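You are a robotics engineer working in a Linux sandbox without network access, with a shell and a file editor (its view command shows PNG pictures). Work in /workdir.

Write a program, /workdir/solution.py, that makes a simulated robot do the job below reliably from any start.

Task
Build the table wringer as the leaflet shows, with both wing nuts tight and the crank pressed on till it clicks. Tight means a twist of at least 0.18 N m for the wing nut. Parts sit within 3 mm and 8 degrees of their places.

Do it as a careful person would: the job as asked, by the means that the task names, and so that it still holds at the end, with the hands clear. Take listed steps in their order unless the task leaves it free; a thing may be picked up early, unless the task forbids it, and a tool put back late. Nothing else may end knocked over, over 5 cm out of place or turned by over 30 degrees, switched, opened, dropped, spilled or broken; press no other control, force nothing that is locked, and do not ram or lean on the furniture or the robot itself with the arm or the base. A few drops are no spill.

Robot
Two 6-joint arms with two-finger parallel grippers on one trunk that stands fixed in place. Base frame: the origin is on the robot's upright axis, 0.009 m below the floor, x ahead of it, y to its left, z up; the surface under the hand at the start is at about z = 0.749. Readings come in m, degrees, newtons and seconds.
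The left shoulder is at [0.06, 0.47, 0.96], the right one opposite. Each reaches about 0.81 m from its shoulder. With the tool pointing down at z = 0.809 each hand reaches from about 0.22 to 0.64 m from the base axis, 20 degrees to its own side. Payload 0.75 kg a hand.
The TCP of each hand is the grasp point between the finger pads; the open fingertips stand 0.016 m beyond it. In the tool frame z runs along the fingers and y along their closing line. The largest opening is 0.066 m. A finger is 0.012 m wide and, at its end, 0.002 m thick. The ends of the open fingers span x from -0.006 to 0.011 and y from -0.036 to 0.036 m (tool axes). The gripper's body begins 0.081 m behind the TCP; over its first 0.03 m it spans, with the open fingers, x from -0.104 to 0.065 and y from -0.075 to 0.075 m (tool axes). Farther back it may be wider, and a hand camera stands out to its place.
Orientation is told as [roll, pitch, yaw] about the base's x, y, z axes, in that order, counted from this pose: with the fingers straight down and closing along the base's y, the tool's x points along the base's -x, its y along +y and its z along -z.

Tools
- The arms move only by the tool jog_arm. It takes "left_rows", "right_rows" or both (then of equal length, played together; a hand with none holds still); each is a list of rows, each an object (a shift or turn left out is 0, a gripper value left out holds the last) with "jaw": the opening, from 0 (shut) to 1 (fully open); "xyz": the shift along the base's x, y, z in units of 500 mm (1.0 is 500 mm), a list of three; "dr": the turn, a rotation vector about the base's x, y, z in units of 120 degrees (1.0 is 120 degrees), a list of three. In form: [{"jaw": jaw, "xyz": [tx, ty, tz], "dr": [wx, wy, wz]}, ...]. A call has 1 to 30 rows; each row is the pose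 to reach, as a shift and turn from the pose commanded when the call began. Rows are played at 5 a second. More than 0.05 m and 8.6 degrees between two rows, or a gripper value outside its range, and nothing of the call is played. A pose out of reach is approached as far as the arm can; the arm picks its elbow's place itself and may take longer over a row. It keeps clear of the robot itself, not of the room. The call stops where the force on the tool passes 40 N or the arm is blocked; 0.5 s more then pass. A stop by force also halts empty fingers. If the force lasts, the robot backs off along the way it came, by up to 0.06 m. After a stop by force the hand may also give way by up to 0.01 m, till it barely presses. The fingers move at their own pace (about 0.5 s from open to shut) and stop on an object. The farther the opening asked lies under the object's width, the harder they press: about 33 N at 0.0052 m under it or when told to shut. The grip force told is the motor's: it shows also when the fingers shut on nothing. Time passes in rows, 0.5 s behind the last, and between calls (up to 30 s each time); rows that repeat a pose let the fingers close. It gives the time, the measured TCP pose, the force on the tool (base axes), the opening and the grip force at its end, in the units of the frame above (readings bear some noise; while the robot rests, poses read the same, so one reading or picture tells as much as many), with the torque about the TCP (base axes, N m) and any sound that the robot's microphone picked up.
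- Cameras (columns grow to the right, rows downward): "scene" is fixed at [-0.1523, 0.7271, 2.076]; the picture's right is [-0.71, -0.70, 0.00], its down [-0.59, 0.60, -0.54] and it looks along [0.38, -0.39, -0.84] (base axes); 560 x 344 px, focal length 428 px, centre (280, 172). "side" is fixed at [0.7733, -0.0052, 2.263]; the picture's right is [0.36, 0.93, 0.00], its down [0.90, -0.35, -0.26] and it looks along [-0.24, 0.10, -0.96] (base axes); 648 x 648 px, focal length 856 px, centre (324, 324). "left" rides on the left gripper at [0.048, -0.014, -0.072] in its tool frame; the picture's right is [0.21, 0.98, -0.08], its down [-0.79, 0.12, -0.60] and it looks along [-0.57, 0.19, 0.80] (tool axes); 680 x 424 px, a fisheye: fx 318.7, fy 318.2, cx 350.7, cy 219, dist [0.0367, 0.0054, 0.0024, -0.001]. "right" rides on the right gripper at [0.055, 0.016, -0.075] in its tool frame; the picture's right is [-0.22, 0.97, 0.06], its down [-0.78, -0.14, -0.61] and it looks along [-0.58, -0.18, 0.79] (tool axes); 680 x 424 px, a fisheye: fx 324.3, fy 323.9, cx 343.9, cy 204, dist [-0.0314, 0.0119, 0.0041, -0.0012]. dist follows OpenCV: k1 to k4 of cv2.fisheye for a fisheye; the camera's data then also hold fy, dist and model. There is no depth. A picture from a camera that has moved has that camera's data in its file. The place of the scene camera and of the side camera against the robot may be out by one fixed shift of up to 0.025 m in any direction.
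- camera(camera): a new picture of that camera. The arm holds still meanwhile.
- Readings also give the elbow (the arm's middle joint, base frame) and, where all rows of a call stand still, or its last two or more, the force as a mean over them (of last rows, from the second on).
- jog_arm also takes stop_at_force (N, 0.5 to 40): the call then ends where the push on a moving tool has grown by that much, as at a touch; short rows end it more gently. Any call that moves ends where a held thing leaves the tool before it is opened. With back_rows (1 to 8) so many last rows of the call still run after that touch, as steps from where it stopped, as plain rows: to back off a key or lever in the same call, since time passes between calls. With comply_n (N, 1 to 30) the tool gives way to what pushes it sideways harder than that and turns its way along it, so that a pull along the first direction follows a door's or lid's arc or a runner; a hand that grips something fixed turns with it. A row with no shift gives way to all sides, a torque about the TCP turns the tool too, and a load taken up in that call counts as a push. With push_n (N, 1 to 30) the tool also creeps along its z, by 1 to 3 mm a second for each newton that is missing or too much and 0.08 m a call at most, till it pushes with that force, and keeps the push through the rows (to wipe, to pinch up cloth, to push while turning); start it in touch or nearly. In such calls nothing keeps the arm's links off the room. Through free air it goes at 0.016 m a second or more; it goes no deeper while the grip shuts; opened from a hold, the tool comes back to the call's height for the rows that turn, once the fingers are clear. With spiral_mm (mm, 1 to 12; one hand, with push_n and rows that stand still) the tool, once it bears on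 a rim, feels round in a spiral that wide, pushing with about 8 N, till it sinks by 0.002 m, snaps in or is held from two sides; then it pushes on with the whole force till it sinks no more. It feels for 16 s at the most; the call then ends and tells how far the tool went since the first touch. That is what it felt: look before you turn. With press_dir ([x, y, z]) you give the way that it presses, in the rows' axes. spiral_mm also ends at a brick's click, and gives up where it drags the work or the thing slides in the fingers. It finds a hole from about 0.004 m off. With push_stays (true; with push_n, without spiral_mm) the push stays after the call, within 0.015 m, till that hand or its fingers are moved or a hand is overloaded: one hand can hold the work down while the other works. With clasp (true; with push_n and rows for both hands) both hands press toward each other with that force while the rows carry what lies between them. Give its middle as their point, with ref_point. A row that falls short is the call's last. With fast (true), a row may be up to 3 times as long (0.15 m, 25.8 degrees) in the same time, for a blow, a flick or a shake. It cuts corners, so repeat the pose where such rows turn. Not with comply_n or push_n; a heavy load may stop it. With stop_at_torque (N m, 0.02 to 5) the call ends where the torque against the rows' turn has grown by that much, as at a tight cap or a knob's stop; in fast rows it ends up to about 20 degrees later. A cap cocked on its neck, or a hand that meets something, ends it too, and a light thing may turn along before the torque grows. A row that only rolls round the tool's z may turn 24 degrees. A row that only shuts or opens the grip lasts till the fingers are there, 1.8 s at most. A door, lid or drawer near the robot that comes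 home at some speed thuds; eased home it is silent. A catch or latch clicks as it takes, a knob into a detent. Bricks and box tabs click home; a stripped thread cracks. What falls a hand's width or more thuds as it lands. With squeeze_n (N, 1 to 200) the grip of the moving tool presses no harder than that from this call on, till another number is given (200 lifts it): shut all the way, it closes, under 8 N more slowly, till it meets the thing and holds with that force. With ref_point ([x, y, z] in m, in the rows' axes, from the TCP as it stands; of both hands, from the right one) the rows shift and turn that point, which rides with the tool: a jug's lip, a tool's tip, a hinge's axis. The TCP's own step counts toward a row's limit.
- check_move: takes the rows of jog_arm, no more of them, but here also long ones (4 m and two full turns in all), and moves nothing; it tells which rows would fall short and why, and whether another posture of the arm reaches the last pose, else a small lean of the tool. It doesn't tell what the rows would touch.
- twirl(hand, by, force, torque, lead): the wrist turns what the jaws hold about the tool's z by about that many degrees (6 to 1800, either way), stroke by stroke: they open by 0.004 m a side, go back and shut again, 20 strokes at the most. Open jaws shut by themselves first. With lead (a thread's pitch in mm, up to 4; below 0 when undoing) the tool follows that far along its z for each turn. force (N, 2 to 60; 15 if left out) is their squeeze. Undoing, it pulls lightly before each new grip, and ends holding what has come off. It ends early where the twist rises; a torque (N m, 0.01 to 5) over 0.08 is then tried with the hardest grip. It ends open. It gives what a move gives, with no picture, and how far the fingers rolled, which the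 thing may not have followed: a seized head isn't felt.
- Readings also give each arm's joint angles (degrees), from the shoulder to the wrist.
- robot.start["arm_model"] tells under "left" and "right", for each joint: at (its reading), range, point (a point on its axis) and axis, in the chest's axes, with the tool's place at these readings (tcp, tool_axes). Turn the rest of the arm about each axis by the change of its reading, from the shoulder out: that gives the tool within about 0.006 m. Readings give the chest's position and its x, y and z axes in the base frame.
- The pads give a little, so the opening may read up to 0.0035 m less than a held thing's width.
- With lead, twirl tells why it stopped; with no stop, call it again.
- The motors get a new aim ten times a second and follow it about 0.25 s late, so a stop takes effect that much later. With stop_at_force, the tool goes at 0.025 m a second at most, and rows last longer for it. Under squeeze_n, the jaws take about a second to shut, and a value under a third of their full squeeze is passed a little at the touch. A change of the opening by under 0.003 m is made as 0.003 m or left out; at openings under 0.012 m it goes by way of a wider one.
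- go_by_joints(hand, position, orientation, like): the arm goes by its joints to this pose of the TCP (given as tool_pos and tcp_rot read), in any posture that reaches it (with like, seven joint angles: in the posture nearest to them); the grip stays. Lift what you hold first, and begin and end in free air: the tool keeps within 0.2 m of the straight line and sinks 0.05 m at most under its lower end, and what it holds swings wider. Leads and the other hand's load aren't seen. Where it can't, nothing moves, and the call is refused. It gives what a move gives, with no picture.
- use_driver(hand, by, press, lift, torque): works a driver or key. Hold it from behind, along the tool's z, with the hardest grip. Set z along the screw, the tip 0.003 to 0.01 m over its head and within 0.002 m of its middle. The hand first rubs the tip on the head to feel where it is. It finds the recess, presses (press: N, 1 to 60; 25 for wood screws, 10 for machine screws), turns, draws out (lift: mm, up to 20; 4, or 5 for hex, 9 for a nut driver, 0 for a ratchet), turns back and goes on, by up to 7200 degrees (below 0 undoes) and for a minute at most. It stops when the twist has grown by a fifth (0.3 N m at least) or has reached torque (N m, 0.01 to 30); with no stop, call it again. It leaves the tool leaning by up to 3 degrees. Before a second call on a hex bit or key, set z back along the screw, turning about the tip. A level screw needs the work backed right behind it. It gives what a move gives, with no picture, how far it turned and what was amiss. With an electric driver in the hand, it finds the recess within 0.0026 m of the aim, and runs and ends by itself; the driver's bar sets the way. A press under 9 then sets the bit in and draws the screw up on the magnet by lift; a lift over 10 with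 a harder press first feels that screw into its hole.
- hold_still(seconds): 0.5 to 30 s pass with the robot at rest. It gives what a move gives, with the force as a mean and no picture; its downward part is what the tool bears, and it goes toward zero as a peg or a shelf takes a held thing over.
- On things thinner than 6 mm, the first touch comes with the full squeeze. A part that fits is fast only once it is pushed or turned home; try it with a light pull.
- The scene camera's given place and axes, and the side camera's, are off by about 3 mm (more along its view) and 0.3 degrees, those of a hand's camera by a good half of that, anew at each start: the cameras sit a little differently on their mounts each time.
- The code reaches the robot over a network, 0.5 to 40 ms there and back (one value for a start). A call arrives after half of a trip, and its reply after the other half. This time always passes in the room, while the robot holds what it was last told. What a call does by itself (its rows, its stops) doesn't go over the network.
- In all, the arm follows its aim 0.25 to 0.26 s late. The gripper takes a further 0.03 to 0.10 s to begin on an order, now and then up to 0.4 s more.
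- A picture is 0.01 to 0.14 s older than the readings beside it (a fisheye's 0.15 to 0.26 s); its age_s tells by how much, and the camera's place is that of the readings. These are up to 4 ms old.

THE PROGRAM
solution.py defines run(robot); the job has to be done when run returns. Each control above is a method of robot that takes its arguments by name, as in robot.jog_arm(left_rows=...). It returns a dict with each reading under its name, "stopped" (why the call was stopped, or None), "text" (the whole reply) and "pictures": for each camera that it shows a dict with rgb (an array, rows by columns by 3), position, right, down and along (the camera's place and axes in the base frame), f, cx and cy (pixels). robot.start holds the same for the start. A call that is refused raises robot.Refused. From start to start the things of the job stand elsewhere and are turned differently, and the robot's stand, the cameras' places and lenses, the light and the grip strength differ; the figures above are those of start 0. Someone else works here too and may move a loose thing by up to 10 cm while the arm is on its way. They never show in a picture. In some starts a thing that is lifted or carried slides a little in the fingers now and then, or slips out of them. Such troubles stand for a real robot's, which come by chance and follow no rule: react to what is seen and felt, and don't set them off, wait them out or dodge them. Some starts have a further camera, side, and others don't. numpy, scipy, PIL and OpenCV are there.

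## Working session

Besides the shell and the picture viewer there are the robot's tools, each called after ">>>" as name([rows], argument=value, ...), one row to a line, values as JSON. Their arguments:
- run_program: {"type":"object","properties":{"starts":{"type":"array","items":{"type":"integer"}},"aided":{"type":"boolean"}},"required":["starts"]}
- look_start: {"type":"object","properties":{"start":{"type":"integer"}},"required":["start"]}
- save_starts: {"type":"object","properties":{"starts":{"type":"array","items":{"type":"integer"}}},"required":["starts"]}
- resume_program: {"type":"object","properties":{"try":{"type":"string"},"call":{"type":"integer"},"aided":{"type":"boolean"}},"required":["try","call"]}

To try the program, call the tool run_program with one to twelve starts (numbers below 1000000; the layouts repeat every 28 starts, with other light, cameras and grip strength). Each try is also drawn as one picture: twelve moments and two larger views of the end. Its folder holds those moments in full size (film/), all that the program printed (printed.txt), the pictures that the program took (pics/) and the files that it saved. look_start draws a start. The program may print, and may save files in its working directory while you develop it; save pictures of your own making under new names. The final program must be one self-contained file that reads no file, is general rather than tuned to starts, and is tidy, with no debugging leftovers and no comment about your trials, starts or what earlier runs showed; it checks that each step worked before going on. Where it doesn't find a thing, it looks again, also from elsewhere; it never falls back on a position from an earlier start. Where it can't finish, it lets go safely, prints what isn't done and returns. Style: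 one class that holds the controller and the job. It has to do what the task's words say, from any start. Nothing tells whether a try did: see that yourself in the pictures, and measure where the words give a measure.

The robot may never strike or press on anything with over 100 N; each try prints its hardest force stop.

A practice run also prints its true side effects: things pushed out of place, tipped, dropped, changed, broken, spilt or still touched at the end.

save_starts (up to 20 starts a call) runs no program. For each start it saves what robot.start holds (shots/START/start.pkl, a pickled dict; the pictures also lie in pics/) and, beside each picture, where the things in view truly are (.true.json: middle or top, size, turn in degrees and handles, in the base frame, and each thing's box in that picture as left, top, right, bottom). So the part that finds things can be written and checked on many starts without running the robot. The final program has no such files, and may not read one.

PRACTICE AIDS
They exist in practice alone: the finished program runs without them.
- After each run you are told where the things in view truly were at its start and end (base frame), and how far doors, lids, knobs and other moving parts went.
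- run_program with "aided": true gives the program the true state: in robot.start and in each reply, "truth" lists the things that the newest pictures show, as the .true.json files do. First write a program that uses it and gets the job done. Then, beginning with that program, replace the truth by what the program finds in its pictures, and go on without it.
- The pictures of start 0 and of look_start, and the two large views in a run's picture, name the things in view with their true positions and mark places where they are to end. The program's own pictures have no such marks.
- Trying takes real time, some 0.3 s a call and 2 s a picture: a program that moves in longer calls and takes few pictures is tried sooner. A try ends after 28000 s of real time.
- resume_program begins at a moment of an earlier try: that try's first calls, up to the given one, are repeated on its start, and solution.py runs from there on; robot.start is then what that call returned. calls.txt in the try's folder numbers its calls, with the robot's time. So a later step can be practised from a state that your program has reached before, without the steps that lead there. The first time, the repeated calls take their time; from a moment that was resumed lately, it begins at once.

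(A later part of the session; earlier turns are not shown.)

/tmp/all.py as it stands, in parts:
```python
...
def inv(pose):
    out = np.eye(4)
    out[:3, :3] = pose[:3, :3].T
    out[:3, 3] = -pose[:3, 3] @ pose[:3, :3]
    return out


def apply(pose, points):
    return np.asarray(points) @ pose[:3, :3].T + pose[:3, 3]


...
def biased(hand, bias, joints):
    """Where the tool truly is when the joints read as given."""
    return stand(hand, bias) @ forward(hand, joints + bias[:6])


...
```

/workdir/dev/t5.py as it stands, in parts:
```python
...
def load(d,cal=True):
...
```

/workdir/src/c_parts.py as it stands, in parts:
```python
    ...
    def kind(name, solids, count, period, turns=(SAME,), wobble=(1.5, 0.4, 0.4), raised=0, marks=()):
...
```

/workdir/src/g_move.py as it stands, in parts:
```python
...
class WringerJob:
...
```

```bash
cd /workdir; cat src/c_parts.py; cat dev/harness.py dev/xb.py dev/mk dev/rs dev/sb
```

```text
# ---------------------------------------------------------------- the kit, in millimetres

PAINTS = ["none", "table", "green", "steel", "wood", "brass", "red", "cream", "grey", "white",
          "black", "mirror", "bore"]
SIDES = (1, -1)
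CHEEK, STUD = 135.0, 21.5   # the slotted cheeks along the frame's x, their studs along its y
POST_TOP, STUD_TOP, SLOT_FLOOR, HUB_END = 179.7, 206.0, 60.0, 186.5
WEIGHTS = {"cream roller": 5.3, "grey roller": 5.2, "bar": 4.4, "brass block": 1.7, "crank": 0.8}   # N


def frame_solids():
    solids = [box(-155, 155, -68, 68, 0, 7, "green")]
    for end in SIDES:
        x0, x1 = end * CHEEK - 10, end * CHEEK + 10
        solids += [box(end * 101.5, end * 104.5, -49.5, 49.5, 7, 13, "green"),
                   box(-101.5, 101.5, end * 46.5, end * 49.5, 7, 13, "green"),
                   prism([(-62, 7), (62, 7), (31, 40), (-31, 40)], 0, x0, x1, "green"),
                   box(x0, x1, -6.75, 6.75, 40, SLOT_FLOOR, "green"),
                   lathe((end * CHEEK, STUD, 0), 2,
                         [(POST_TOP, 3), (STUD_TOP - 1, 3), (STUD_TOP, 2)], "steel")]
        for s in SIDES:
            post = [(s * 6.75, 40), (s * 31, 40), (s * 31, 156), (s * 13, 156), (s * 6.75, 148)]
            solids += [prism(post, 0, x0, x1, "green"),
                       box(x0, x1, s * 13, s * 31, 156, POST_TOP, "green")]
    return solids


def pan_solids():
    def ring(x, y, c):
        half = [(x, y - c), (x - c, y), (c - x, y), (-x, y - c)]
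        return half + [(-a, -b) for a, b in half]
    outer, inner = ring(100, 45, 3.5), ring(97.5, 42.5, 2.5)
    walls = [prism([outer[i - 1], outer[i], inner[i], inner[i - 1]], 2, 0, 18, "white")
             for i in range(8)]
    return [prism(inner, 2, 0, 2, "white"), *walls]


def bearing_solids():
    ears = [box(a * 11.2, a * 15.7, b * 6, b * 17, 0, 20, "wood") for a in SIDES for b in SIDES]
    return [box(-15.7, 15.7, -6, 6, 0, 15.5, "wood"), *ears]


def roller_solids(paint, reach):
    return [lathe((0, 0, 0), 0, [(-110, 20), (110, 20)], paint),
            lathe((0, 0, 0), 0, [(-156, 5), (-110, 5)], "steel"),
            lathe((0, 0, 0), 0, [(110, 5), (reach, 5)], "steel")]


def block_solids():
    flanges = [box(s * 11.2, s * 15.7, -17, 17, 0, 34.5, "brass") for s in SIDES]
    return [box(-11, 11, -6, 6, 0, 34.5, "brass"), *flanges,
            lathe((0, 0, 0), 2, [(34.5, 3), (46, 3)], "brass")]


def tube(radius, bore, height, paint):
    return [lathe((0, 0, 0), 2, [(0, radius), (height, radius)], paint),
            lathe((0, 0, 0), 2, [(-0.05, bore), (height + 0.05, bore)], "bore")]


def bar_solids(z=0):
    solids = [box(-115, 115, -16, 16, z, z + 14, "green")]
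    for end in SIDES:
        solids += [box(end * 115, end * 155, -31, 31, z, z + 14, "green"),
                   lathe((end * CHEEK, STUD, z), 2, [(13, 4.25), (14.05, 4.25)], "black")]
    return solids


def nut_solids():
    wing = np.array([(6.5, 2.6), (12, 5.1), (18.8, 16.2), (18.6, 20.5), (13.8, 21.7), (6.5, 11.9)])
    wings = [prism(wing * (s, 1), 0, -1.85, 1.85, "mirror") for s in SIDES]
    return [*tube(7.85, 3.4, 12.5, "mirror"), *wings]


def crank_solids():
    return [lathe((0, 0, 0), 2, [(0, 13), (28, 13)], "green"), box(0, 64, -8, 8, 23, 28, "green"),
            lathe((56, 0, 0), 2, [(28, 8), (48, 10.5), (68, 11), (88, 8)], "red")]


def rest_solids():
    solids = [box(-130, 130, -4.2, 4.2, 0, 3, "wood")]
    for end in SIDES:
        solids.append(box(end * 130, end * 141, -58, 58, 0, 20, "wood"))
        solids += [box(end * 130, end * 141, y - 2.5, y + 2.5, 20, 28, "wood")
                   for y in (-47.5, -25, 25, 47.5)]
    return solids


def leaflet_solids():
    return [prism([(-98, 0), (98, 0), (59, 272)], 0, -215, 215, "white")]


def finger_solids(opening, knuckles=False):
    """The two fingers in the tool's frame; they toe in, so they hold with their tips."""
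    def section(side, z, x0, x1, y0, y1):
        return [(x, side * (opening / 2 + y), z)
                for x, y in ((x0, y0), (x1, y0), (x1, y1), (x0, y1))]
    solids = [loft(section(s, 16, -2.6, 7.6, 0, 2), section(s, -30, -18.8, 16.8, 4.5, 22), "black")
              for s in SIDES]
    if knuckles:
        for s in SIDES:
            middle = section(s, -44, -25, 26, 3, 31)
            solids += [loft(section(s, -30, -19, 17, 4, 22), middle, "black"),
                       loft(middle, section(s, -80, -37, 30, 3, 38), "black")]
    return solids


TIP = shift(2.5 * MM, 0, 12 * MM)   # where the fingertips hold, in the tool's frame
DOWN = np.diag([-1.0, 1.0, -1.0, 1.0])
LEANS = (0, 15, -15, 30, -30, 42, -42)


def pinches(point, across, width, leans=LEANS, seating=45, cost=0.0, room=7):
    """Grips at a point, closing along the y of across, from either side and at several leans.

    Those that lean by no more than seating also serve to put the part into the wringer.
    """
    return [Record(point=np.array(point, float), width=width, room=room, seats=abs(lean) <= seating,
                   turn=across @ ry(lean) @ rz(side) @ DOWN, cost=cost)
            for lean in leans for side in (0, 180)]


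def sized(grips, scale):
    """Grips as tool poses in the part's axes, in metres."""
    return [Record(pose=shift(*grip.point * scale * MM) @ grip.turn @ inv(TIP), seats=grip.seats,
                   width=grip.width * scale * MM, cost=grip.cost,
                   opening=(grip.width * scale + 2 * grip.room) * MM) for grip in grips]


def grips_for(name):
    about = (*LEANS, 52, -52, 90, -90, 132, -132)
    if name == "frame":
        return [grip for s in SIDES for grip in pinches((CHEEK, s * 19, 128), rz(90), 20, room=9)]
    if name == "pan":
        return [*(grip for x in (-16, 0, 16)
                  for grip in pinches((x, 43.8, 12), SAME, 2.5, seating=15, cost=abs(x) / 50)),
                *pinches((98.8, 0, 9), rz(90), 2.5, seating=-1, cost=4)]
    if "roller" in name:
        return [grip for x in (-9, 0, 9)
                for grip in pinches((x, 0, -6), SAME, 40, LEANS, 15, abs(x) / 20)]
    if name == "bar":
        return [grip for x in (-25, 0, 25) for slant in (0, 13, -13)
                for grip in pinches((x, 0, 9 if slant else 7.5), rx(slant), 32, room=6,
                                    seating=20 - abs(x), cost=(abs(x) + abs(slant)) / 6)]
    if name == "bearing":
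        return [*pinches((0, 0, 10), rz(90), 31, about, 15),
                *pinches((13, 0, 10), SAME, 34, about, -1, 1.5)]
    if name == "brass block":
        return [*pinches((0, 0, 22), rz(90), 31, about, 30),
                *pinches((13, 0, 20), SAME, 34, about, -1, 2)]
    if name == "buffer":
        return pinches((0, 0, 9.7), SAME, 21, about[:11], 15)
    if name == "wing nut":
        leans = (*LEANS[1:], *(s * lean for lean in (52, 65, 80, 95, 115, 135) for s in SIDES))
        return [*pinches((0, 0, 11), SAME, 36.5, (0,), room=6),
                *pinches((0, 0, 15.5), SAME, 36.5, leans, -1, room=6)]
    if name == "crank":
        hub = [(10, 0, (0, -20)), (8, 0, (15,)), (9, 15, (0, 20)), (7.5, 15, (27,)), (7, 15, (34,))]
        handle = [(62, roll, (0, 20, 35)) for roll in (0, 20, -20)]
        grips = [grip for s in SIDES
                 for x, width, cost, places in ((0, 26, 0, hub), (56, 21.7, 3, handle))
                 for z, roll, leans in places
                 for grip in pinches((x, 0, z), rz(-s * roll) @ rx(s * 90) @ rz(s * 90), width,
                                     leans, cost=cost, room=6)]
        for grip in grips:   # it goes on by its hub, with the hand leaning away from the wringer
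            grip.seats = grip.point[0] == 0 and grip.turn[2, 2] < -0.4
        return grips
    return []


def clamp_paths(scale):
    """From either side, the open tool's way astride the crank's cheek and hub.

    It ends with the inner fingertip on the shaft.
    """
    way = MM * np.array([(-5, -62, 28), (-5, -52, 22), (-5, -44, 16), (-5, -38, 12), (-5, -24, 9),
                         (0, -22, 8), (0, 2, 5), (0, 0, 0)])
    return np.array([shift(*(way * [1, side, 1] + np.array([CHEEK - 10, 0, 85.5]) * scale * MM).T)
                     @ rx(65 * side) @ ry(2) @ rz(-95 * side) @ DOWN
                     @ shift(2.6 * MM, side * OPEN / 2, -16 * MM) for side in SIDES])


def twins_of(name, period, scale):
    """The turns after which a thing looks and works the same."""
    twins = [rz(yaw) for yaw in range(0, 360, period)]
    if "roller" in name:
        twins = [twin @ rx(roll) for roll in (0, 14, -14, 28, -28) for twin in twins]
    if name == "buffer":
        twins += [shift(z=19.5 * MM * scale) @ rx(180) @ twin for twin in twins[::6]]
    return np.array(twins)


def make_kinds(scale):
    """The kinds of things at the kit's scale.

    A kind looks the same after a turn by its period about its z; it lies on the table in one of
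    its lies, usually the first, with some wobble in height, roll and pitch. Its marks are the
    solids that tell its two ends apart.
    """
    def kind(name, solids, count, period, turns=(SAME,), wobble=(1.5, 0.4, 0.4), raised=0, marks=()):
        small = max(norm(item.corners).max() for item in solids) < 60
        form, lies = shape(solids, scale, 1.5 if small else 4), []
        for turn in turns:
            corners = apply(turn, form.corners)
            middle = (corners.min(0) + corners.max(0)) / 2 * (not raised)
            lies.append(shift(*-middle[:2], raised * scale * MM - corners[:, 2].min()) @ turn)
        return name, Record(name=name, form=form, count=count, period=period, lies=lies,
                            wobble=wobble, small=small, grips=sized(grips_for(name), scale),
                            twins=twins_of(name, period, scale), weight=WEIGHTS.get(name, 0) * scale ** 3,
                            marks=shape(marks, scale, 1.5) if marks else None)

    frame, bar = frame_solids(), bar_solids()
    return dict([
        kind("frame", frame, 1, 360, marks=[item for item in frame if item.paint == "steel"]),
        kind("leaflet", leaflet_solids(), 1, 360, wobble=(2, 2, 0.5)),
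        kind("bar", bar, 1, 360, marks=[item for item in bar if item.paint == "black"]),
        kind("grey roller", roller_solids("grey", 156), 1, 180, wobble=(3, 0.01, 1), raised=5),
        kind("pan", pan_solids(), 1, 180),
        kind("cream roller", roller_solids("cream", 180), 1, 360, wobble=(3, 0.01, 1), raised=5,
             marks=[lathe((0, 0, 0), 0, [(160, 5), (180, 5)], "steel")]),
        kind("rest", rest_solids(), 1, 180),
        kind("crank", crank_solids(), 1, 360, (rx(92), rx(-92)), (1.5, 2, 2)),
        kind("buffer", tube(11, 4.3, 19.5, "red"), 2, 30, (SAME, ry(90))),
        kind("brass block", block_solids(), 2, 180, (SAME, rx(90), ry(90))),
        kind("bearing", bearing_solids(), 2, 180, (SAME, rx(90), ry(90), rx(180))),
        kind("wing nut", nut_solids(), 2, 180, (ry(95), SAME), (1.5, 8, 3)),
    ])


import sys,pickle,traceback,os,copy
np.set_printoptions(suppress=True,linewidth=220,precision=1)
class Spy:
    def __init__(s,r): s.r=r; s.n=0; s.start=r.start; s.Refused=r.Refused; s.truth={}; s.last=r.start; s.seen=[]; s.t=r.start.get('time_s',0); s.keep(r.start)
    def keep(s,o):
        if o.get('truth'): s.now=o['truth']; s.seen.append((s.n,o['truth']))
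    def __getattr__(s,name):
        f=getattr(s.r,name)
        def g(**k):
            s.n+=1; o=f(**k); s.keep(o); s.last=o; s.t=o.get('time_s',s.t)
            if o.get('stopped'): log('  STOP',name,o['stopped'])
            for l in o.get('text','').split('\n'):
                if any(w in l for w in('sound','hear','click','thud','crack','microph')) or (name=='twirl' or 'push_n' in k) and not l.startswith(('left_','right_','chest','time')): log('  TEXT',l)
            return o
        return g
def log(*a): print('%4d %4.0f'%(SPY.n,SPY.t),*a,flush=True)
def six(g): return (np.asarray(g)*[1e3,1e3,1e3,57.3,57.3,57.3]).round(1)
def state(J): return {k:v for k,v in J.__dict__.items() if k not in('robot','reply')}
def checkpoint(J,name):
    pickle.dump(state(J),open('ck_%s_%d.pkl'%(name,SPY.n),'wb')); log('== checkpoint',name,'cpu %.0f'%time.process_time())
def raw(v): return Record(hand=v.hand,lens=v.lens,joints=v.joints,rgb=v.rgb,width=v.width,n=getattr(v,'n',0))
VIEWS=[]
_snap=WringerJob.snap
def snap(J,arm):
    v=_snap(J,arm); v.n=SPY.n; r=raw(v); r.rgb=None; r.things=[(t.kind.name,t.pose) for t in J.things]; r.hold=getattr(arm,'hold',None) if arm.load else None; r.load=arm.load and arm.load.kind.name; r.bias=arm.bias; VIEWS.append(r); return v
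WringerJob.snap=snap
def trace(J,what,view,thing,x):
    if what=='step': checkpoint(J,x[0].split()[0][:4]+(str(x[-1]) if len(x)>2 else '')); return
    if what=='setback': log('SETBACK',x,'['+'>'.join(f.name for f in traceback.extract_tb(sys.exc_info()[2])[-3:])+']'); return
    n=thing.kind.name[:5]
    if what=='width': return
    if what=='leg':
        T=thing.pose@x.twin@x.grip.pose; log('LEG',n,x.arm.name,'cost %.1f'%x.cost,'at',middle(thing)*1e3,'tilt %.0f'%angle(T[:3,2],[0,0,-1]),'odd' if not x.grip.width else 'seat' if x.stop is None else x.stop[:3,3]*1e3); return
    if view is None: log(' ',what,n,six(x),true_rel(J,thing) if what=='SEAT' else crank_rel(J) if what[:4] in('feel','prod','clam') else ''); return
    a=J.arms[view.hand]; old=a.tool@a.hold if what=='load' else thing.pose; new=nearest_twin(thing.kind,x.pose,old); B=inv(a.tool@TIP)
    log(' ',what,n,'s%.0f w%.0f n%d'%(x.score*100,x.weakest*100,x.count),six(gap(B@new@inv(old)@inv(B),SAME) if what=='load' else gap(new,old)),'dw %.1f'%((a.width-a.grip.width)*1e3) if what=='load' else '')
    z=2; im=cv2.resize((255*(view.rgb[...,::-1]/255.)**.8).astype(np.uint8),None,fx=z,fy=z,interpolation=cv2.INTER_CUBIC) if getattr(view,'im',None) is None else view.im; view.im=im
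    for p in edges_in(view,thing.kind.form,x.pose,J.bodies(thing),2.5).pixels: cv2.circle(im,tuple(np.round((p+.5)*z-.5).astype(int).tolist()),1,(255,255,0) if what=='frame' else (255,0,255),-1)
    cv2.imwrite('v%04d.jpg'%view.n,im,[1,80])
WringerJob.trace=trace
_follow=WringerJob.follow; MOVES=open('moves.txt','w')
def follow(J,arm,path,*a,**k):
    q=arm.joints; r=_follow(J,arm,path,*a,**k); T=biased(arm.name,arm.bias,path[-1]); B=inv(rz(path[-1][0]))
    print(SPY.n,sys._getframe(1).f_code.co_name,sys._getframe(2).f_code.co_name,len(path),'dq',path[-1]-q,'eq',arm.joints-path[-1],'err',six(gap(B@arm.tool,B@T)),'sag',arm.sag,'q',arm.joints,'lag',(arm.joints-postures(arm.name,arm.command))*10,arm.name,k.get('free',True),file=MOVES,flush=True); return r
WringerJob.follow=follow
TN={'frame':'frame','leaflet':'leaflet','bar':'top bar','pan':'drip','grey roller':'grey top','cream roller':'cream','rest':'rest','crank':'crank','buffer':'buffer','brass block':'brass','wing nut':'nut','bearing':'bearing'}
def true_rel(J,t):
    T=[o for _,x in SPY.seen for o in x]
    if not T: return ''
    f=[o for o in T if 'frame' in o['name']][-1]; F=shift(*f['centre'][:2],f['foot_top_z'][0])@rz(heading(J.frame.pose[:3,0])); S=seat_of(t.kind.name,t.end,J.scale); c=apply(S,t.kind.form.centre)
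    O=[o for o in SPY.now if TN[t.kind.name] in o['name']]
    if not O: return 'unseen'
    o=min(O,key=lambda o:norm(apply(inv(F),np.array(o['centre']))-c)); return '%s tilt %s yaw %s z %s'%((apply(inv(F),np.array(o['centre']))-c)*1e3,o['tilt'],o['yaw'],o['foot_top_z'])
def crank_rel(J):
    T=[o for _,x in SPY.seen for o in x]
    if not T: return ''
    L=lambda n:[o for o in T if n in o['name']][-1]; f=L('frame'); F=inv(shift(*f['centre'][:2],f['foot_top_z'][0])@rz(heading(J.frame.pose[:3,0]))); P=lambda n:apply(F,np.array(L(n)['centre']))*1e3; k=J.scale
    c=P('crank'); r=P('cream')[0]-12*k
    return 'T eng %.1f yz %s tilt %d cream %.1f grey %.1f'%(180*k+r-c[0]+44*k,c[1:]-[0,80.5*k],L('crank')['tilt'],r,P('grey top')[0])
def run(robot):
    global SPY
    sys.stdout=open('out.txt','w'); SPY=Spy(robot)
    if 'RESUME' in globals():
        J=WringerJob.__new__(WringerJob); J.robot=SPY; r=robot.start if 'left_tool_pos' in robot.start else SPY.hold_still(seconds=0.5)
        C=[(f,pickle.load(open(f,'rb'))) for f in RESUME]
        f,c=min(C,key=lambda c:sum(norm(c[1]['arms'][h].joints-postures(h,read_tool(r,h))) for h in HANDS)); J.frame_astray=False; J.__dict__.update(c); J.note(r); SPY.n+=int(f[:-4].split('_')[-1]); log('resumed',f)
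        if hasattr(J,'kinds'):
            J.kinds=make_kinds(J.scale)
            for t in J.things:
                if t.kind.name in STAGES or t is J.frame: t.kind=J.kinds[t.kind.name]; t.grudges=0
        if 'fixup' in globals(): fixup(J)
    else: J=WringerJob(SPY)
    try: main(J)
    except Exception: traceback.print_exc(file=sys.stdout)
    finally:
        checkpoint(J,'end'); pickle.dump((VIEWS,SPY.seen),open('views.pkl','wb')); sys.stdout.flush()
def main(J):
    J.build()
#!/bin/bash
# dev/mk tail.py : builds solution.py from src plus dev tails
cd /workdir; cat src/*.py "$@" > solution.py; python -m py_compile solution.py && python -m pyflakes solution.py 2>/dev/null | head
#!/bin/bash
# dev/rs STEPS TOW run/ck ... : builds a resuming solution
cd /workdir; s=$1; t=$2; shift 2; L=""; for a in "$@"; do f=$(ls runs/${a%%/*}/ck_${a##*/}_*.pkl | head -1); L="$L'/workdir/$f',"; echo $f; done
echo "RESUME=[$L]; STEPS=$s; TOW=$t" > /tmp/rs.py; dev/mk dev/harness.py /tmp/rs.py dev/xr.py
#!/bin/bash
# setbacks only, repeated ones merged
for d in /workdir/runs/$1*; do echo "== ${d##*/}"; grep -E "checkpoint|SETBACK|STOP|TEXT|Error|line [0-9]+, in|Stopped|built" $d/out.txt | sed -E 's/ +/ /g; s/^ ?([0-9]+) [0-9]+ == checkpoint (\S+).*/\1 <\2>/; s/^ ?([0-9]+) [0-9]+ SETBACK/\1/; s/^ ?([0-9]+) [0-9]+ STOP.*hand\): (.{25}).*/\1 STOP \2/; s/^ ?([0-9]+) [0-9]+ TEXT heard:/\1/; s/\. Not done.*//' | awk '{k=$0; sub(/^[0-9]+ /,"",k); if(k==p){c++}else{if(c)printf "(+%d)",c; c=0; printf "; %s",substr($0,1,140)}; p=k}END{print ""}' | sed -E 's/(; [0-9]+ <[a-z0-9-]+>)+(; [0-9]+ <[a-z0-9-]+>)/\2/g'; done
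```

```bash
cd /workdir/dev; cat lo tl; ./lo 056_start3 476 560 | cut -c1-170 | head -70
```

```text
#!/bin/bash
# lo RUN from to [exclude-regex]
awk -v a=${2:-0} -v b=${3:-99999} '($1+0>=a && $1+0<=b) || $1+0==0' /workdir/runs/$1*/out.txt | grep -Ev "${4:-ZZZ}" | sed 's/  */ /g; s/\. / /g; s/\[ /[/g; s/-0 /0 /g' | cut -c1-200
#!/usr/bin/env python
import sys,cv2,glob,numpy as np
d=sorted(glob.glob('/workdir/runs/'+sys.argv[1]))[-1]; ims=[]
for n in sys.argv[2:]:
    im=cv2.imread(d+'/v%04d.jpg'%int(n)); cv2.putText(im,n,(10,40),0,1.2,(255,255,255),3); ims.append(im)
c=1 if len(ims)==1 else 2 if len(ims)<=6 else 3
while len(ims)%c: ims.append(ims[0]*0)
im=np.vstack([np.hstack(ims[i:i+c]) for i in range(0,len(ims),c)]); s=min(1,1300/im.shape[1])
cv2.imwrite('/tmp/t.jpg',cv2.resize(im,None,fx=s,fy=s,interpolation=cv2.INTER_AREA),[1,88])
 0 0 == checkpoint find cpu 0
 476 738 frame frame s56 w53 n144 [0.1 -1 0.4 0 0.1 0.2] 
 476 738 seated bar s59 w54 n180 [-0.3 1.1 -1.2 -0.9 0.5 -0.3] 
 476 738 SEAT bar [1.2 0.4 0.2 0.1 -0.1 0.1] [1.4 1.4 1.8] tilt 0 yaw 134.0 z [0.939, 0.954]
 476 738 == checkpoint wing1 cpu 124
 476 738 LEG wing left cost 2.7 at [208.2 557.7 756 ] tilt 40 odd
 478 744 lying wing s31 w29 n70 [1 0.9 -1.6 1.7 2.8 2.5] 
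 480 746 lying wing s32 w31 n90 [-0.4 0 -0.7 2 -0.2 -1.3] 
 482 749 STOP jog_arm stopped in row 4 (left hand): the force on the tool passed its limit at 48 N (the readings are from after the stop); the commanded pose is now the m
 482 749 SETBACK the fingers ran into something [fit_part>advance>grasp]
 484 752 LEG wing left cost 2.7 at [208.7 558.5 755.9] tilt 40 odd
 487 755 lying wing s29 w29 n74 [0.3 -0.1 -1 -0.1 1.7 0.6] 
 489 758 lying wing s33 w33 n76 [-0.1 -0.2 -0.7 0.6 -0.2 -0.4] 
 490 759 STOP jog_arm stopped in row 4 (left hand): the force on the tool passed its limit at 54 N (the readings are from after the stop); the commanded pose is now the m
 490 759 SETBACK the fingers ran into something [fit_part>advance>grasp]
 492 762 LEG wing right cost 9.1 at [402.9 -253.1 756 ] tilt 31 [371.9 84.4 749.7]
 496 770 lying wing s31 w30 n63 [2.4 1.7 -1.5 0.1 -1.7 1.1] 
 498 772 lying wing s33 w31 n80 [-0.3 -0.4 -0.7 5.3 4.4 -1.3] 
 501 776 grasp wing [1.4 -0.1 1.5 0 -0.5 -0.1] 
 503 779 SETBACK it is not held as it should be [fit_part>advance>check_load]
 508 788 down wing [1.4 -0.3 -0.8 0.1 -0.5 -0.2] 
 510 790 LEG wing right cost 8.0 at [381.8 -260.9 756 ] tilt 43 [287 -35.8 748.7]
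 512 796 lying wing s37 w33 n97 [2.6 -1.6 -1.4 -5.1 -1.7 49.7] 
 512 796 SETBACK it has moved [fit_part>advance>grasp]
 514 799 LEG wing left cost 2.7 at [208.9 558.2 755.9] tilt 40 odd
 517 807 lying wing s33 w33 n77 [0.3 0.1 -0.6 0.3 -2.9 -1.2] 
 519 809 lying wing s35 w34 n77 [-1 -0.2 -1.3 1.1 2.5 0.2] 
 520 811 STOP jog_arm stopped in row 4 (left hand): the force on the tool passed its limit at 56 N (the readings are from after the stop); the commanded pose is now the m
 520 811 SETBACK the fingers ran into something [fit_part>advance>grasp]
 522 813 LEG wing left cost 2.7 at [208.3 558.2 756.1] tilt 40 odd
 525 817 lying wing s33 w33 n70 [1.1 0.5 0 -2.6 -0.7 1.7] 
 527 820 lying wing s31 w32 n77 [-0.4 0 -0.7 0 1 -0.6] 
 528 821 grasp wing [-0.2 -0.1 -0.2 0.1 0 0 ] 
 529 822 STOP jog_arm stopped in row 1 (left hand): the force on the tool passed its limit at 46 N (the readings are from after the stop); the commanded pose is now the m
 534 831 down wing [-0.6 -0.6 0.1 -0.4 0.3 0.1] 
 536 833 LEG wing left cost 14.1 at [312.2 614.2 756 ] tilt 20 [355.2 122.2 757 ]
 538 837 lying wing s25 w24 n73 [-0.7 -1.6 -0.4 -0.5 -0.6 -21.6] 
 538 837 SETBACK it has moved [fit_part>advance>grasp]
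 540 841 LEG wing right cost 7.5 at [392.5 -257 755.8] tilt 38 [287 -35.8 748.7]
 543 848 lying wing s38 w37 n109 [2.1 1.8 -1 4.3 -2.5 -5.9] 
 545 850 lying wing s38 w31 n122 [-0.6 0.6 -0.8 -2.8 1.3 1.7] 
 547 853 grasp wing [0.2 0.4 -0.3 0.2 -0.2 -0.2] 
 550 855 load wing s47 w40 n96 [-0.1 0.1 0.2 -0.9 0.2 0 ] dw -1.9
 552 862 load wing s50 w47 n96 [0 0 0.1 -0.3 -0.2 -0.2] dw -1.9
 554 865 down wing [0.7 1.3 -0.4 0.3 0.1 0.1] 
 556 867 LEG wing left cost 0.4 at [287 -35.8 759.1] tilt 0 seat
 559 874 lying wing s39 w37 n102 [0.9 0.8 -0.4 -0.3 4.1 -1.6] 
Stopped at crank: no hand can get at it Not done: crank
```

```bash
cd /workdir/dev; grep -E "^(47[7-9]|48[0-3]|49[0-1]|52[6-9]) " ../runs/056_start3/moves.txt | sed 's/  */ /g' | cut -c1-260; ls ../runs/056_start3/ | grep -v "^v0\|^ck" ; ls ../runs/056_start3/film; ./tl 056_start3 480 527; cat ../src/d_arm.py | head -70
```

```text
477 travel grasp 19 dq [51.3 10.6 39.1 -3.4 -4.8 2.5] eq [ 0.4 0.1 -0.3 -0.3 -0.1 0.4] err [ 2.1 0.4 -0.4 -0.4 -0.3 0.3] sag [ 0.1 0.7 0.5 -0.1 -0.1 0. ] q [ 31.9 24.4 118.6 -5.2 76.6 3.2] lag [-0.2 0.9 0.4 0.8 0.5 -0.1] left True
479 line grasp 4 dq [-0.7 3.5 4.6 0.7 -6.2 -4.4] eq [ 0.1 -0.1 -0.3 0.3 0.1 0.2] err [ 1.8 1.3 0.4 0. -0.2 -0.3] sag [ 0.1 0.7 0.4 0.1 -0.1 0.1] q [ 31.3 27.8 123. -4.2 70.5 -1.1] lag [ 2.9 0.1 -1.6 -0.2 1.3 3.3] left True
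481 settle grasp 2 dq [-1.5 -0.7 1.1 1. -1.3 -1.7] eq [-0.2 -0.2 -0. 0.2 -0.1 -0.4] err [ 0.8 -0.3 0.4 0.3 -0.3 -0.1] sag [-0. 0.6 0.4 0.2 -0.1 -0.1] q [ 29.6 27. 124. -3. 69.2 -3.2] lag [-0. 11.8 -0.7 0.6 0.1 -0.9] left True
482 line grasp 4 dq [ 0.1 2.9 4. -0.2 -6.6 0.1] eq [ 0.8 -2.6 -2.8 -1.8 3. 4. ] err [21.7 -3.3 15.5 -3.3 -2.4 -0.6] sag [-0. 0.6 0.4 0.2 -0.1 -0.1] q [ 30.6 27.2 125.2 -5. 65.5 0.9] lag [-0.3 5.9 3.9 2. -1.3 -0.7] left False
490 line grasp 4 dq [-0.3 2.1 4.6 0.5 -7.4 -0.7] eq [ 1. -2.1 -2.6 -2.1 2.2 3.9] err [20.4 -3.3 11.9 -3.4 -2.4 -0.1] sag [-0.1 0.6 0.3 0.2 -0.1 -0.2] q [ 32.2 28.3 124.9 -6.5 65.4 5.3] lag [-1.3 5.8 3.3 2.4 -1. -1.6] left False
526 line grasp 4 dq [ 2. 2.8 4.9 -2. -6.8 1.8] eq [ 0.1 0.4 -0.3 -0.3 -0.2 0.2] err [ 1.3 -0.8 -1.7 -0.3 -0.1 0.2] sag [ 0.1 0.8 0.4 0. -0.1 0. ] q [ 33.6 27.7 123.5 -7.1 69.5 5.7] lag [-0.3 2.9 -2. 1.4 0.4 -0.1] left True
528 line grasp 4 dq [-0.4 3. 3.8 0.8 -5.9 -0.3] eq [-0. -0. 0.1 0. -0.1 -0. ] err [-0.2 -0. -0.2 0. -0. 0. ] sag [ 0.1 0.8 0.4 0. -0.1 0. ] q [ 33.2 30.7 127.3 -6.3 63.6 5.3] lag [ 2. 1.2 -0.3 -1.8 0.2 1.1] left False
calls.txt
film
film.png
moves.txt
out.txt
pics
printed.txt
solution.py
views.pkl
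00_0s.png
01_70s.png
02_112s.png
03_187s.png
04_290s.png
05_403s.png
06_623s.png
07_813s.png
08_1013s.png
09_1248s.png
10_1459s.png
11_1743s.png

# ---------------------------------------------------------------- the arms

HANDS = ("left", "right")
SHOULDER = {"left": np.array([0.06, 0.47, 0.96]), "right": np.array([0.06, -0.47, 0.96])}
OUTWARD = {"left": 1, "right": -1}
UPPER_ARM, FOREARM, HAND, ELBOW_BEND = 0.3059, 0.3, 0.1997, 11.23
JOINT_LOW = np.array([-100.0, -95, 24, -168, 14, -168])
JOINT_HIGH = np.array([100.0, 69, 165, 168, 121, 168])
OPEN = 66 * MM
PLAY = np.array([0.13, 0.65, 0.45, 0.22, 0.18, 0.12])   # degrees that friction holds a joint back
STIFFNESS = np.array([70, 330, 260, 77, 130, 8.0])      # N m for a radian
SHOULDER_TORQUE = 12.05                                 # N m
OWN_WEIGHTS = np.array([20.9, 12.9, 3.9])               # N that act at the end of each link


def forward(hand, joints):
    """Pose of the tool for six joint angles."""
    waist, shoulder, elbow, twist, pitch, roll = np.moveaxis(joints, -1, 0)
    return (shift(*SHOULDER[hand]) @ rz(waist) @ ry(shoulder + ELBOW_BEND) @ shift(z=UPPER_ARM)
            @ ry(elbow - ELBOW_BEND) @ shift(z=FOREARM) @ rz(twist) @ ry(pitch) @ rz(roll)
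            @ shift(z=HAND))


def postures(hand, poses):
    """Joint angles that reach the poses; the elbow is straight where they are too far."""
    wrist = poses[..., :3, 3] - HAND * poses[..., :3, 2] - SHOULDER[hand]
    bend = np.arccos(np.clip((norm(wrist) ** 2 - UPPER_ARM ** 2 - FOREARM ** 2)
                             / (2 * UPPER_ARM * FOREARM), -1, 1))
    waist = np.arctan2(wrist[..., 1], wrist[..., 0])
    lean = (np.arctan2(norm(wrist[..., :2]), wrist[..., 2])
            - np.arctan2(FOREARM * np.sin(bend), UPPER_ARM + FOREARM * np.cos(bend)))
    cw, sw, cf, sf = np.cos(waist), np.sin(waist), np.cos(lean + bend), np.sin(lean + bend)
    forearm = np.stack([cw * cf, sw * cf, -sf, -sw, cw, 0 * cw, cw * sf, sw * sf, cf], -1)
    m = forearm.reshape(*waist.shape, 3, 3) @ poses[..., :3, :3]
    joints = [waist, lean, bend, np.arctan2(m[..., 1, 2], m[..., 0, 2]),
              np.arccos(np.clip(m[..., 2, 2], -1, 1)), np.arctan2(m[..., 2, 1], -m[..., 2, 0])]
    return np.degrees(np.stack(joints, -1)) + [0, -ELBOW_BEND, ELBOW_BEND, 0, 0, 0]


def levers_of(hand, joints):
    """How far the fingertips move for a radian of each joint."""
    tips = (forward(hand, joints + np.vstack([np.zeros(6), np.eye(6) / 100])) @ TIP)[:, :3, 3]
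    return (tips[1:] - tips[0]) / np.radians(0.01)


def payload(joints):
    """The weight at the tool that the shoulder can just lift."""
    _, shoulder, elbow, twist, pitch, _ = np.radians(np.moveaxis(joints, -1, 0))
    slope = shoulder + elbow
    spans = np.stack([UPPER_ARM * np.sin(shoulder + np.radians(ELBOW_BEND)), FOREARM * np.sin(slope),
                      HAND * (np.sin(slope) * np.cos(pitch) + np.cos(slope) * np.sin(pitch) * np.cos(twist))], -1)
    return (SHOULDER_TORQUE - spans @ OWN_WEIGHTS) / np.maximum(spans.sum(-1), 0.1)


def leeway(joints):
    """Degrees left to the nearest joint limit."""
    return np.minimum(joints - JOINT_LOW, JOINT_HIGH - joints).min(-1)


def paced(hand, path, pace):
    """Postures along a path of postures, about pace apart, that start and end gently."""
    poses = forward(hand, path)
    steps = np.maximum(norm(np.diff(poses[:, :3, 3], axis=0)),
                       0.25 * norm(np.diff(poses[:, :3, :3], axis=0)).max(1))
    way = np.concatenate([[0], np.cumsum((steps + 1e-9) / pace)])
    ramp = np.minimum(1, 0.3 + 0.4 * np.arange(np.ceil(way[-1] + min(1.5, 2 * way[-1]))))
    marks = np.cumsum(np.minimum(ramp, ramp[::-1] ** 1.6))
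    return np.column_stack([np.interp(marks / marks[-1] * way[-1], way, q) for q in path.T])
```

View /tmp/t.jpg

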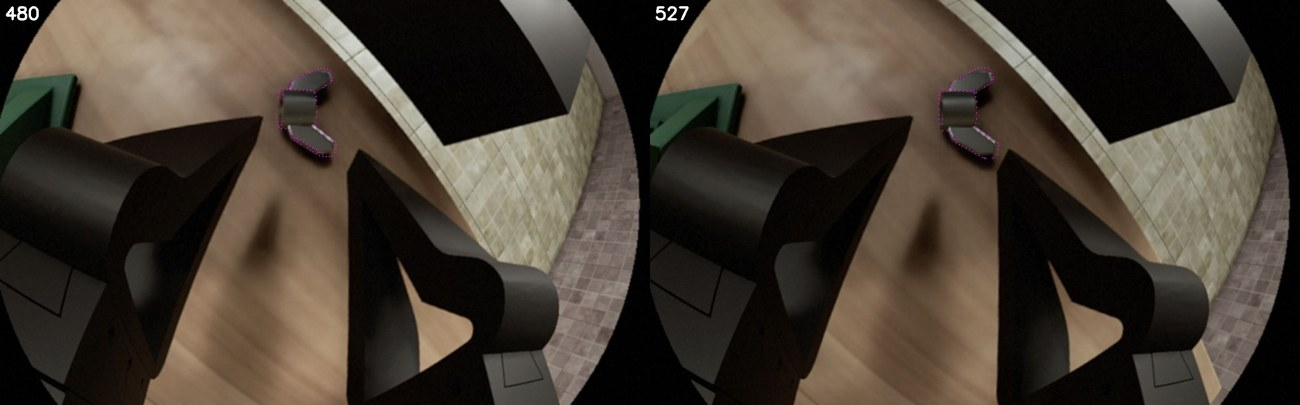

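```bash
cd /workdir/dev; cat lib.py | head -40; cat > q3.py <<'E'
from lib import *
import pickle,glob
c=pickle.load(open(glob.glob('../runs/056_start3/ck_wing1_*.pkl')[0],'rb'))
J=WringerJob.__new__(WringerJob); J.__dict__.update(c)
a=J.arms['left']
for q in ([30.6,27.2,125.2,-5,65.5,.9],[32.2,28.3,124.9,-6.5,65.4,5.3],[33.2,30.7,127.3,-6.3,63.6,5.3],[29.6,27,124,-3,69.2,-3.2],[29.7,29.9,128,-3.2,62.6,-3.1]):
    T=biased('left',a.bias,np.array(q))
    print(q)
    for t in J.things:
        if t.pose is None or t.kind.name not in('frame','bar','cream roller','grey roller'): continue
        P=apply(inv(T)@t.pose,np.vstack([t.kind.form.points,t.kind.form.corners]))*1e3
        k=(P[:,2]<-50)
        if k.any():
            P=P[k]; i=np.argsort(np.maximum(np.abs(P[:,1])-77,np.maximum(P[:,0]-72,-108-P[:,0])))[:3]; print('  ',t.kind.name,P[i].round(0).tolist())
E
python q3.py
```

```text
import sys,time,glob,os,re
from util import *
SRC=''.join(open(f).read() for f in sorted(glob.glob('/workdir/src/*.py'))); open('/tmp/all.py','w').write(SRC); exec(compile(SRC,'/tmp/all.py','exec'))
np.set_printoptions(suppress=True,precision=2,linewidth=200)
def tr(L,name):
    out=[]
    for r in L:
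        for t in r['truth']:
            if name in t['name'] and not any(norm(np.subtract(t['centre'],u['centre']))<.004 for u in out): out.append(t)
    return out
def tpose(o): return shift(*o['centre'][:2],o['foot_top_z'][0])@rz(o['yaw'])
def draw(v,items,z=2,crop=None,gam=.7,others=()):
    im=zoom((255*(v.rgb[...,::-1]/255.)**gam).astype(np.uint8),z); c=(340*z,212*z)
    for n,(form,T) in enumerate(items):
        o=edges_in(v,form,T,list(others)+[it for m,it in enumerate(items) if m!=n],1.5)
        for p in o.pixels: cv2.circle(im,tuple(np.round((p+.5)*z-.5).astype(int).tolist()),1 if z>=2 else 0,[(255,0,255),(255,255,0),(0,0,255)][n%3],-1)
        if n==0: c=project(v.lens,apply(inv(v.pose)@T,form.centre))*z
    return cv2.getRectSubPix(im,crop,(float(c[0]),float(c[1]))) if crop else im
def label(im,t): cv2.putText(im,t,(3,14),0,.45,(0,0,0),3); cv2.putText(im,t,(3,14),0,.45,(255,255,255),1); return im
def loadrun(pat,ck='end'):
    d=sorted(glob.glob('/workdir/runs/'+pat))[-1]; J=WringerJob.__new__(WringerJob); J.__dict__.update(pickle.load(open(sorted(glob.glob(d+'/ck_%s*'%ck))[-1],'rb')))
    V,seen=pickle.load(open(d+'/views.pkl','rb')); J.dir=d
    for h in HANDS:
        F=sorted(glob.glob(d+'/pics/*%s*.png'%h),key=lambda f:[int(a) for a in re.findall(r'\d+',os.path.basename(f))]); W=[v for v in V if v.hand==h]
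        for v,f in zip(W,F[len(F)-len(W):]): v.file=f
    J.kinds=make_kinds(J.scale); WringerJob.trace=lambda *a:None
    for t in J.things:
        if t.kind.name in STAGES or t is J.frame: t.kind=J.kinds[t.kind.name]
    return J,V,seen
def dev(J,v):
    if v.rgb is None: v.rgb=np.ascontiguousarray(cv2.imread(v.file)[...,::-1])
    return J.develop(v)
def topview(J,S,st=.003):
    x,y=np.mgrid[.95:.12:-st,1.0:-.75:-st]; im=np.ascontiguousarray((np.exp(mosaic(S,np.dstack([x,y,0*x+J.table]))[0])-8).astype(np.uint8)[...,::-1]); px=lambda p:(round((1.0-p[1])/st),round((.95-p[0])/st))
    cv2.polylines(im,[np.array([px(apply(J.plot,[a*.35,b*.7,0])) for a,b in((1,1),(1,-1),(-1,-1),(-1,1))])],True,(0,0,255),1)
    for t in J.things:
        if t.pose is not None:
            cv2.polylines(im,[cv2.convexHull(np.array([px(p) for p in corners_of(t)]))],True,(255,0,255),1)
            if getattr(t.kind,'small',0): cv2.putText(im,t.kind.name[:2],px(middle(t)+[0,-.025,0]),0,.4,(255,0,0),1)
    return im
[30.6, 27.2, 125.2, -5, 65.5, 0.9]
   frame [[-107.0, -78.0, -56.0], [-109.0, -77.0, -57.0], [-104.0, -79.0, -54.0]]
   bar [[46.0, -81.0, -191.0], [45.0, -81.0, -190.0], [42.0, -81.0, -187.0]]
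   grey roller [[19.0, -90.0, -116.0], [20.0, -90.0, -116.0], [19.0, -90.0, -115.0]]
   cream roller [[-4.0, -66.0, -76.0], [-3.0, -66.0, -77.0], [-2.0, -66.0, -77.0]]
[32.2, 28.3, 124.9, -6.5, 65.4, 5.3]
   frame [[-108.0, -76.0, -58.0], [-105.0, -77.0, -55.0], [-101.0, -78.0, -53.0]]
   bar [[37.0, -92.0, -179.0], [38.0, -92.0, -181.0], [40.0, -92.0, -184.0]]
   grey roller [[17.0, -97.0, -114.0], [18.0, -97.0, -114.0], [18.0, -97.0, -115.0]]
   cream roller [[-4.0, -70.0, -77.0], [-4.0, -70.0, -76.0], [-5.0, -70.0, -75.0]]
[33.2, 30.7, 127.3, -6.3, 63.6, 5.3]
   frame [[-113.0, -82.0, -87.0], [-111.0, -83.0, -85.0], [-114.0, -82.0, -85.0]]
   bar [[39.0, -97.0, -199.0], [41.0, -97.0, -200.0], [43.0, -97.0, -203.0]]
   grey roller [[17.0, -102.0, -134.0], [17.0, -102.0, -135.0], [18.0, -102.0, -136.0]]
   cream roller [[-7.0, -76.0, -99.0], [-7.0, -76.0, -98.0], [-8.0, -76.0, -98.0]]
[29.6, 27, 124, -3, 69.2, -3.2]
   frame [[-109.0, -83.0, -58.0], [-110.0, -83.0, -57.0], [-113.0, -83.0, -54.0]]
   bar [[50.0, -74.0, -186.0], [49.0, -74.0, -185.0], [47.0, -74.0, -182.0]]
   grey roller [[23.0, -87.0, -113.0], [22.0, -87.0, -113.0], [24.0, -87.0, -114.0]]
   cream roller [[-2.0, -66.0, -74.0], [-2.0, -66.0, -74.0], [-3.0, -66.0, -73.0]]
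[29.7, 29.9, 128, -3.2, 62.6, -3.1]
   frame [[-109.0, -81.0, -91.0], [-110.0, -82.0, -90.0], [-113.0, -82.0, -87.0]]
   bar [[51.0, -73.0, -218.0], [50.0, -74.0, -217.0], [48.0, -74.0, -214.0]]
   grey roller [[23.0, -87.0, -145.0], [22.0, -87.0, -145.0], [24.0, -87.0, -146.0]]
   cream roller [[-2.0, -65.0, -106.0], [-3.0, -65.0, -105.0], [-1.0, -65.0, -106.0]]
```

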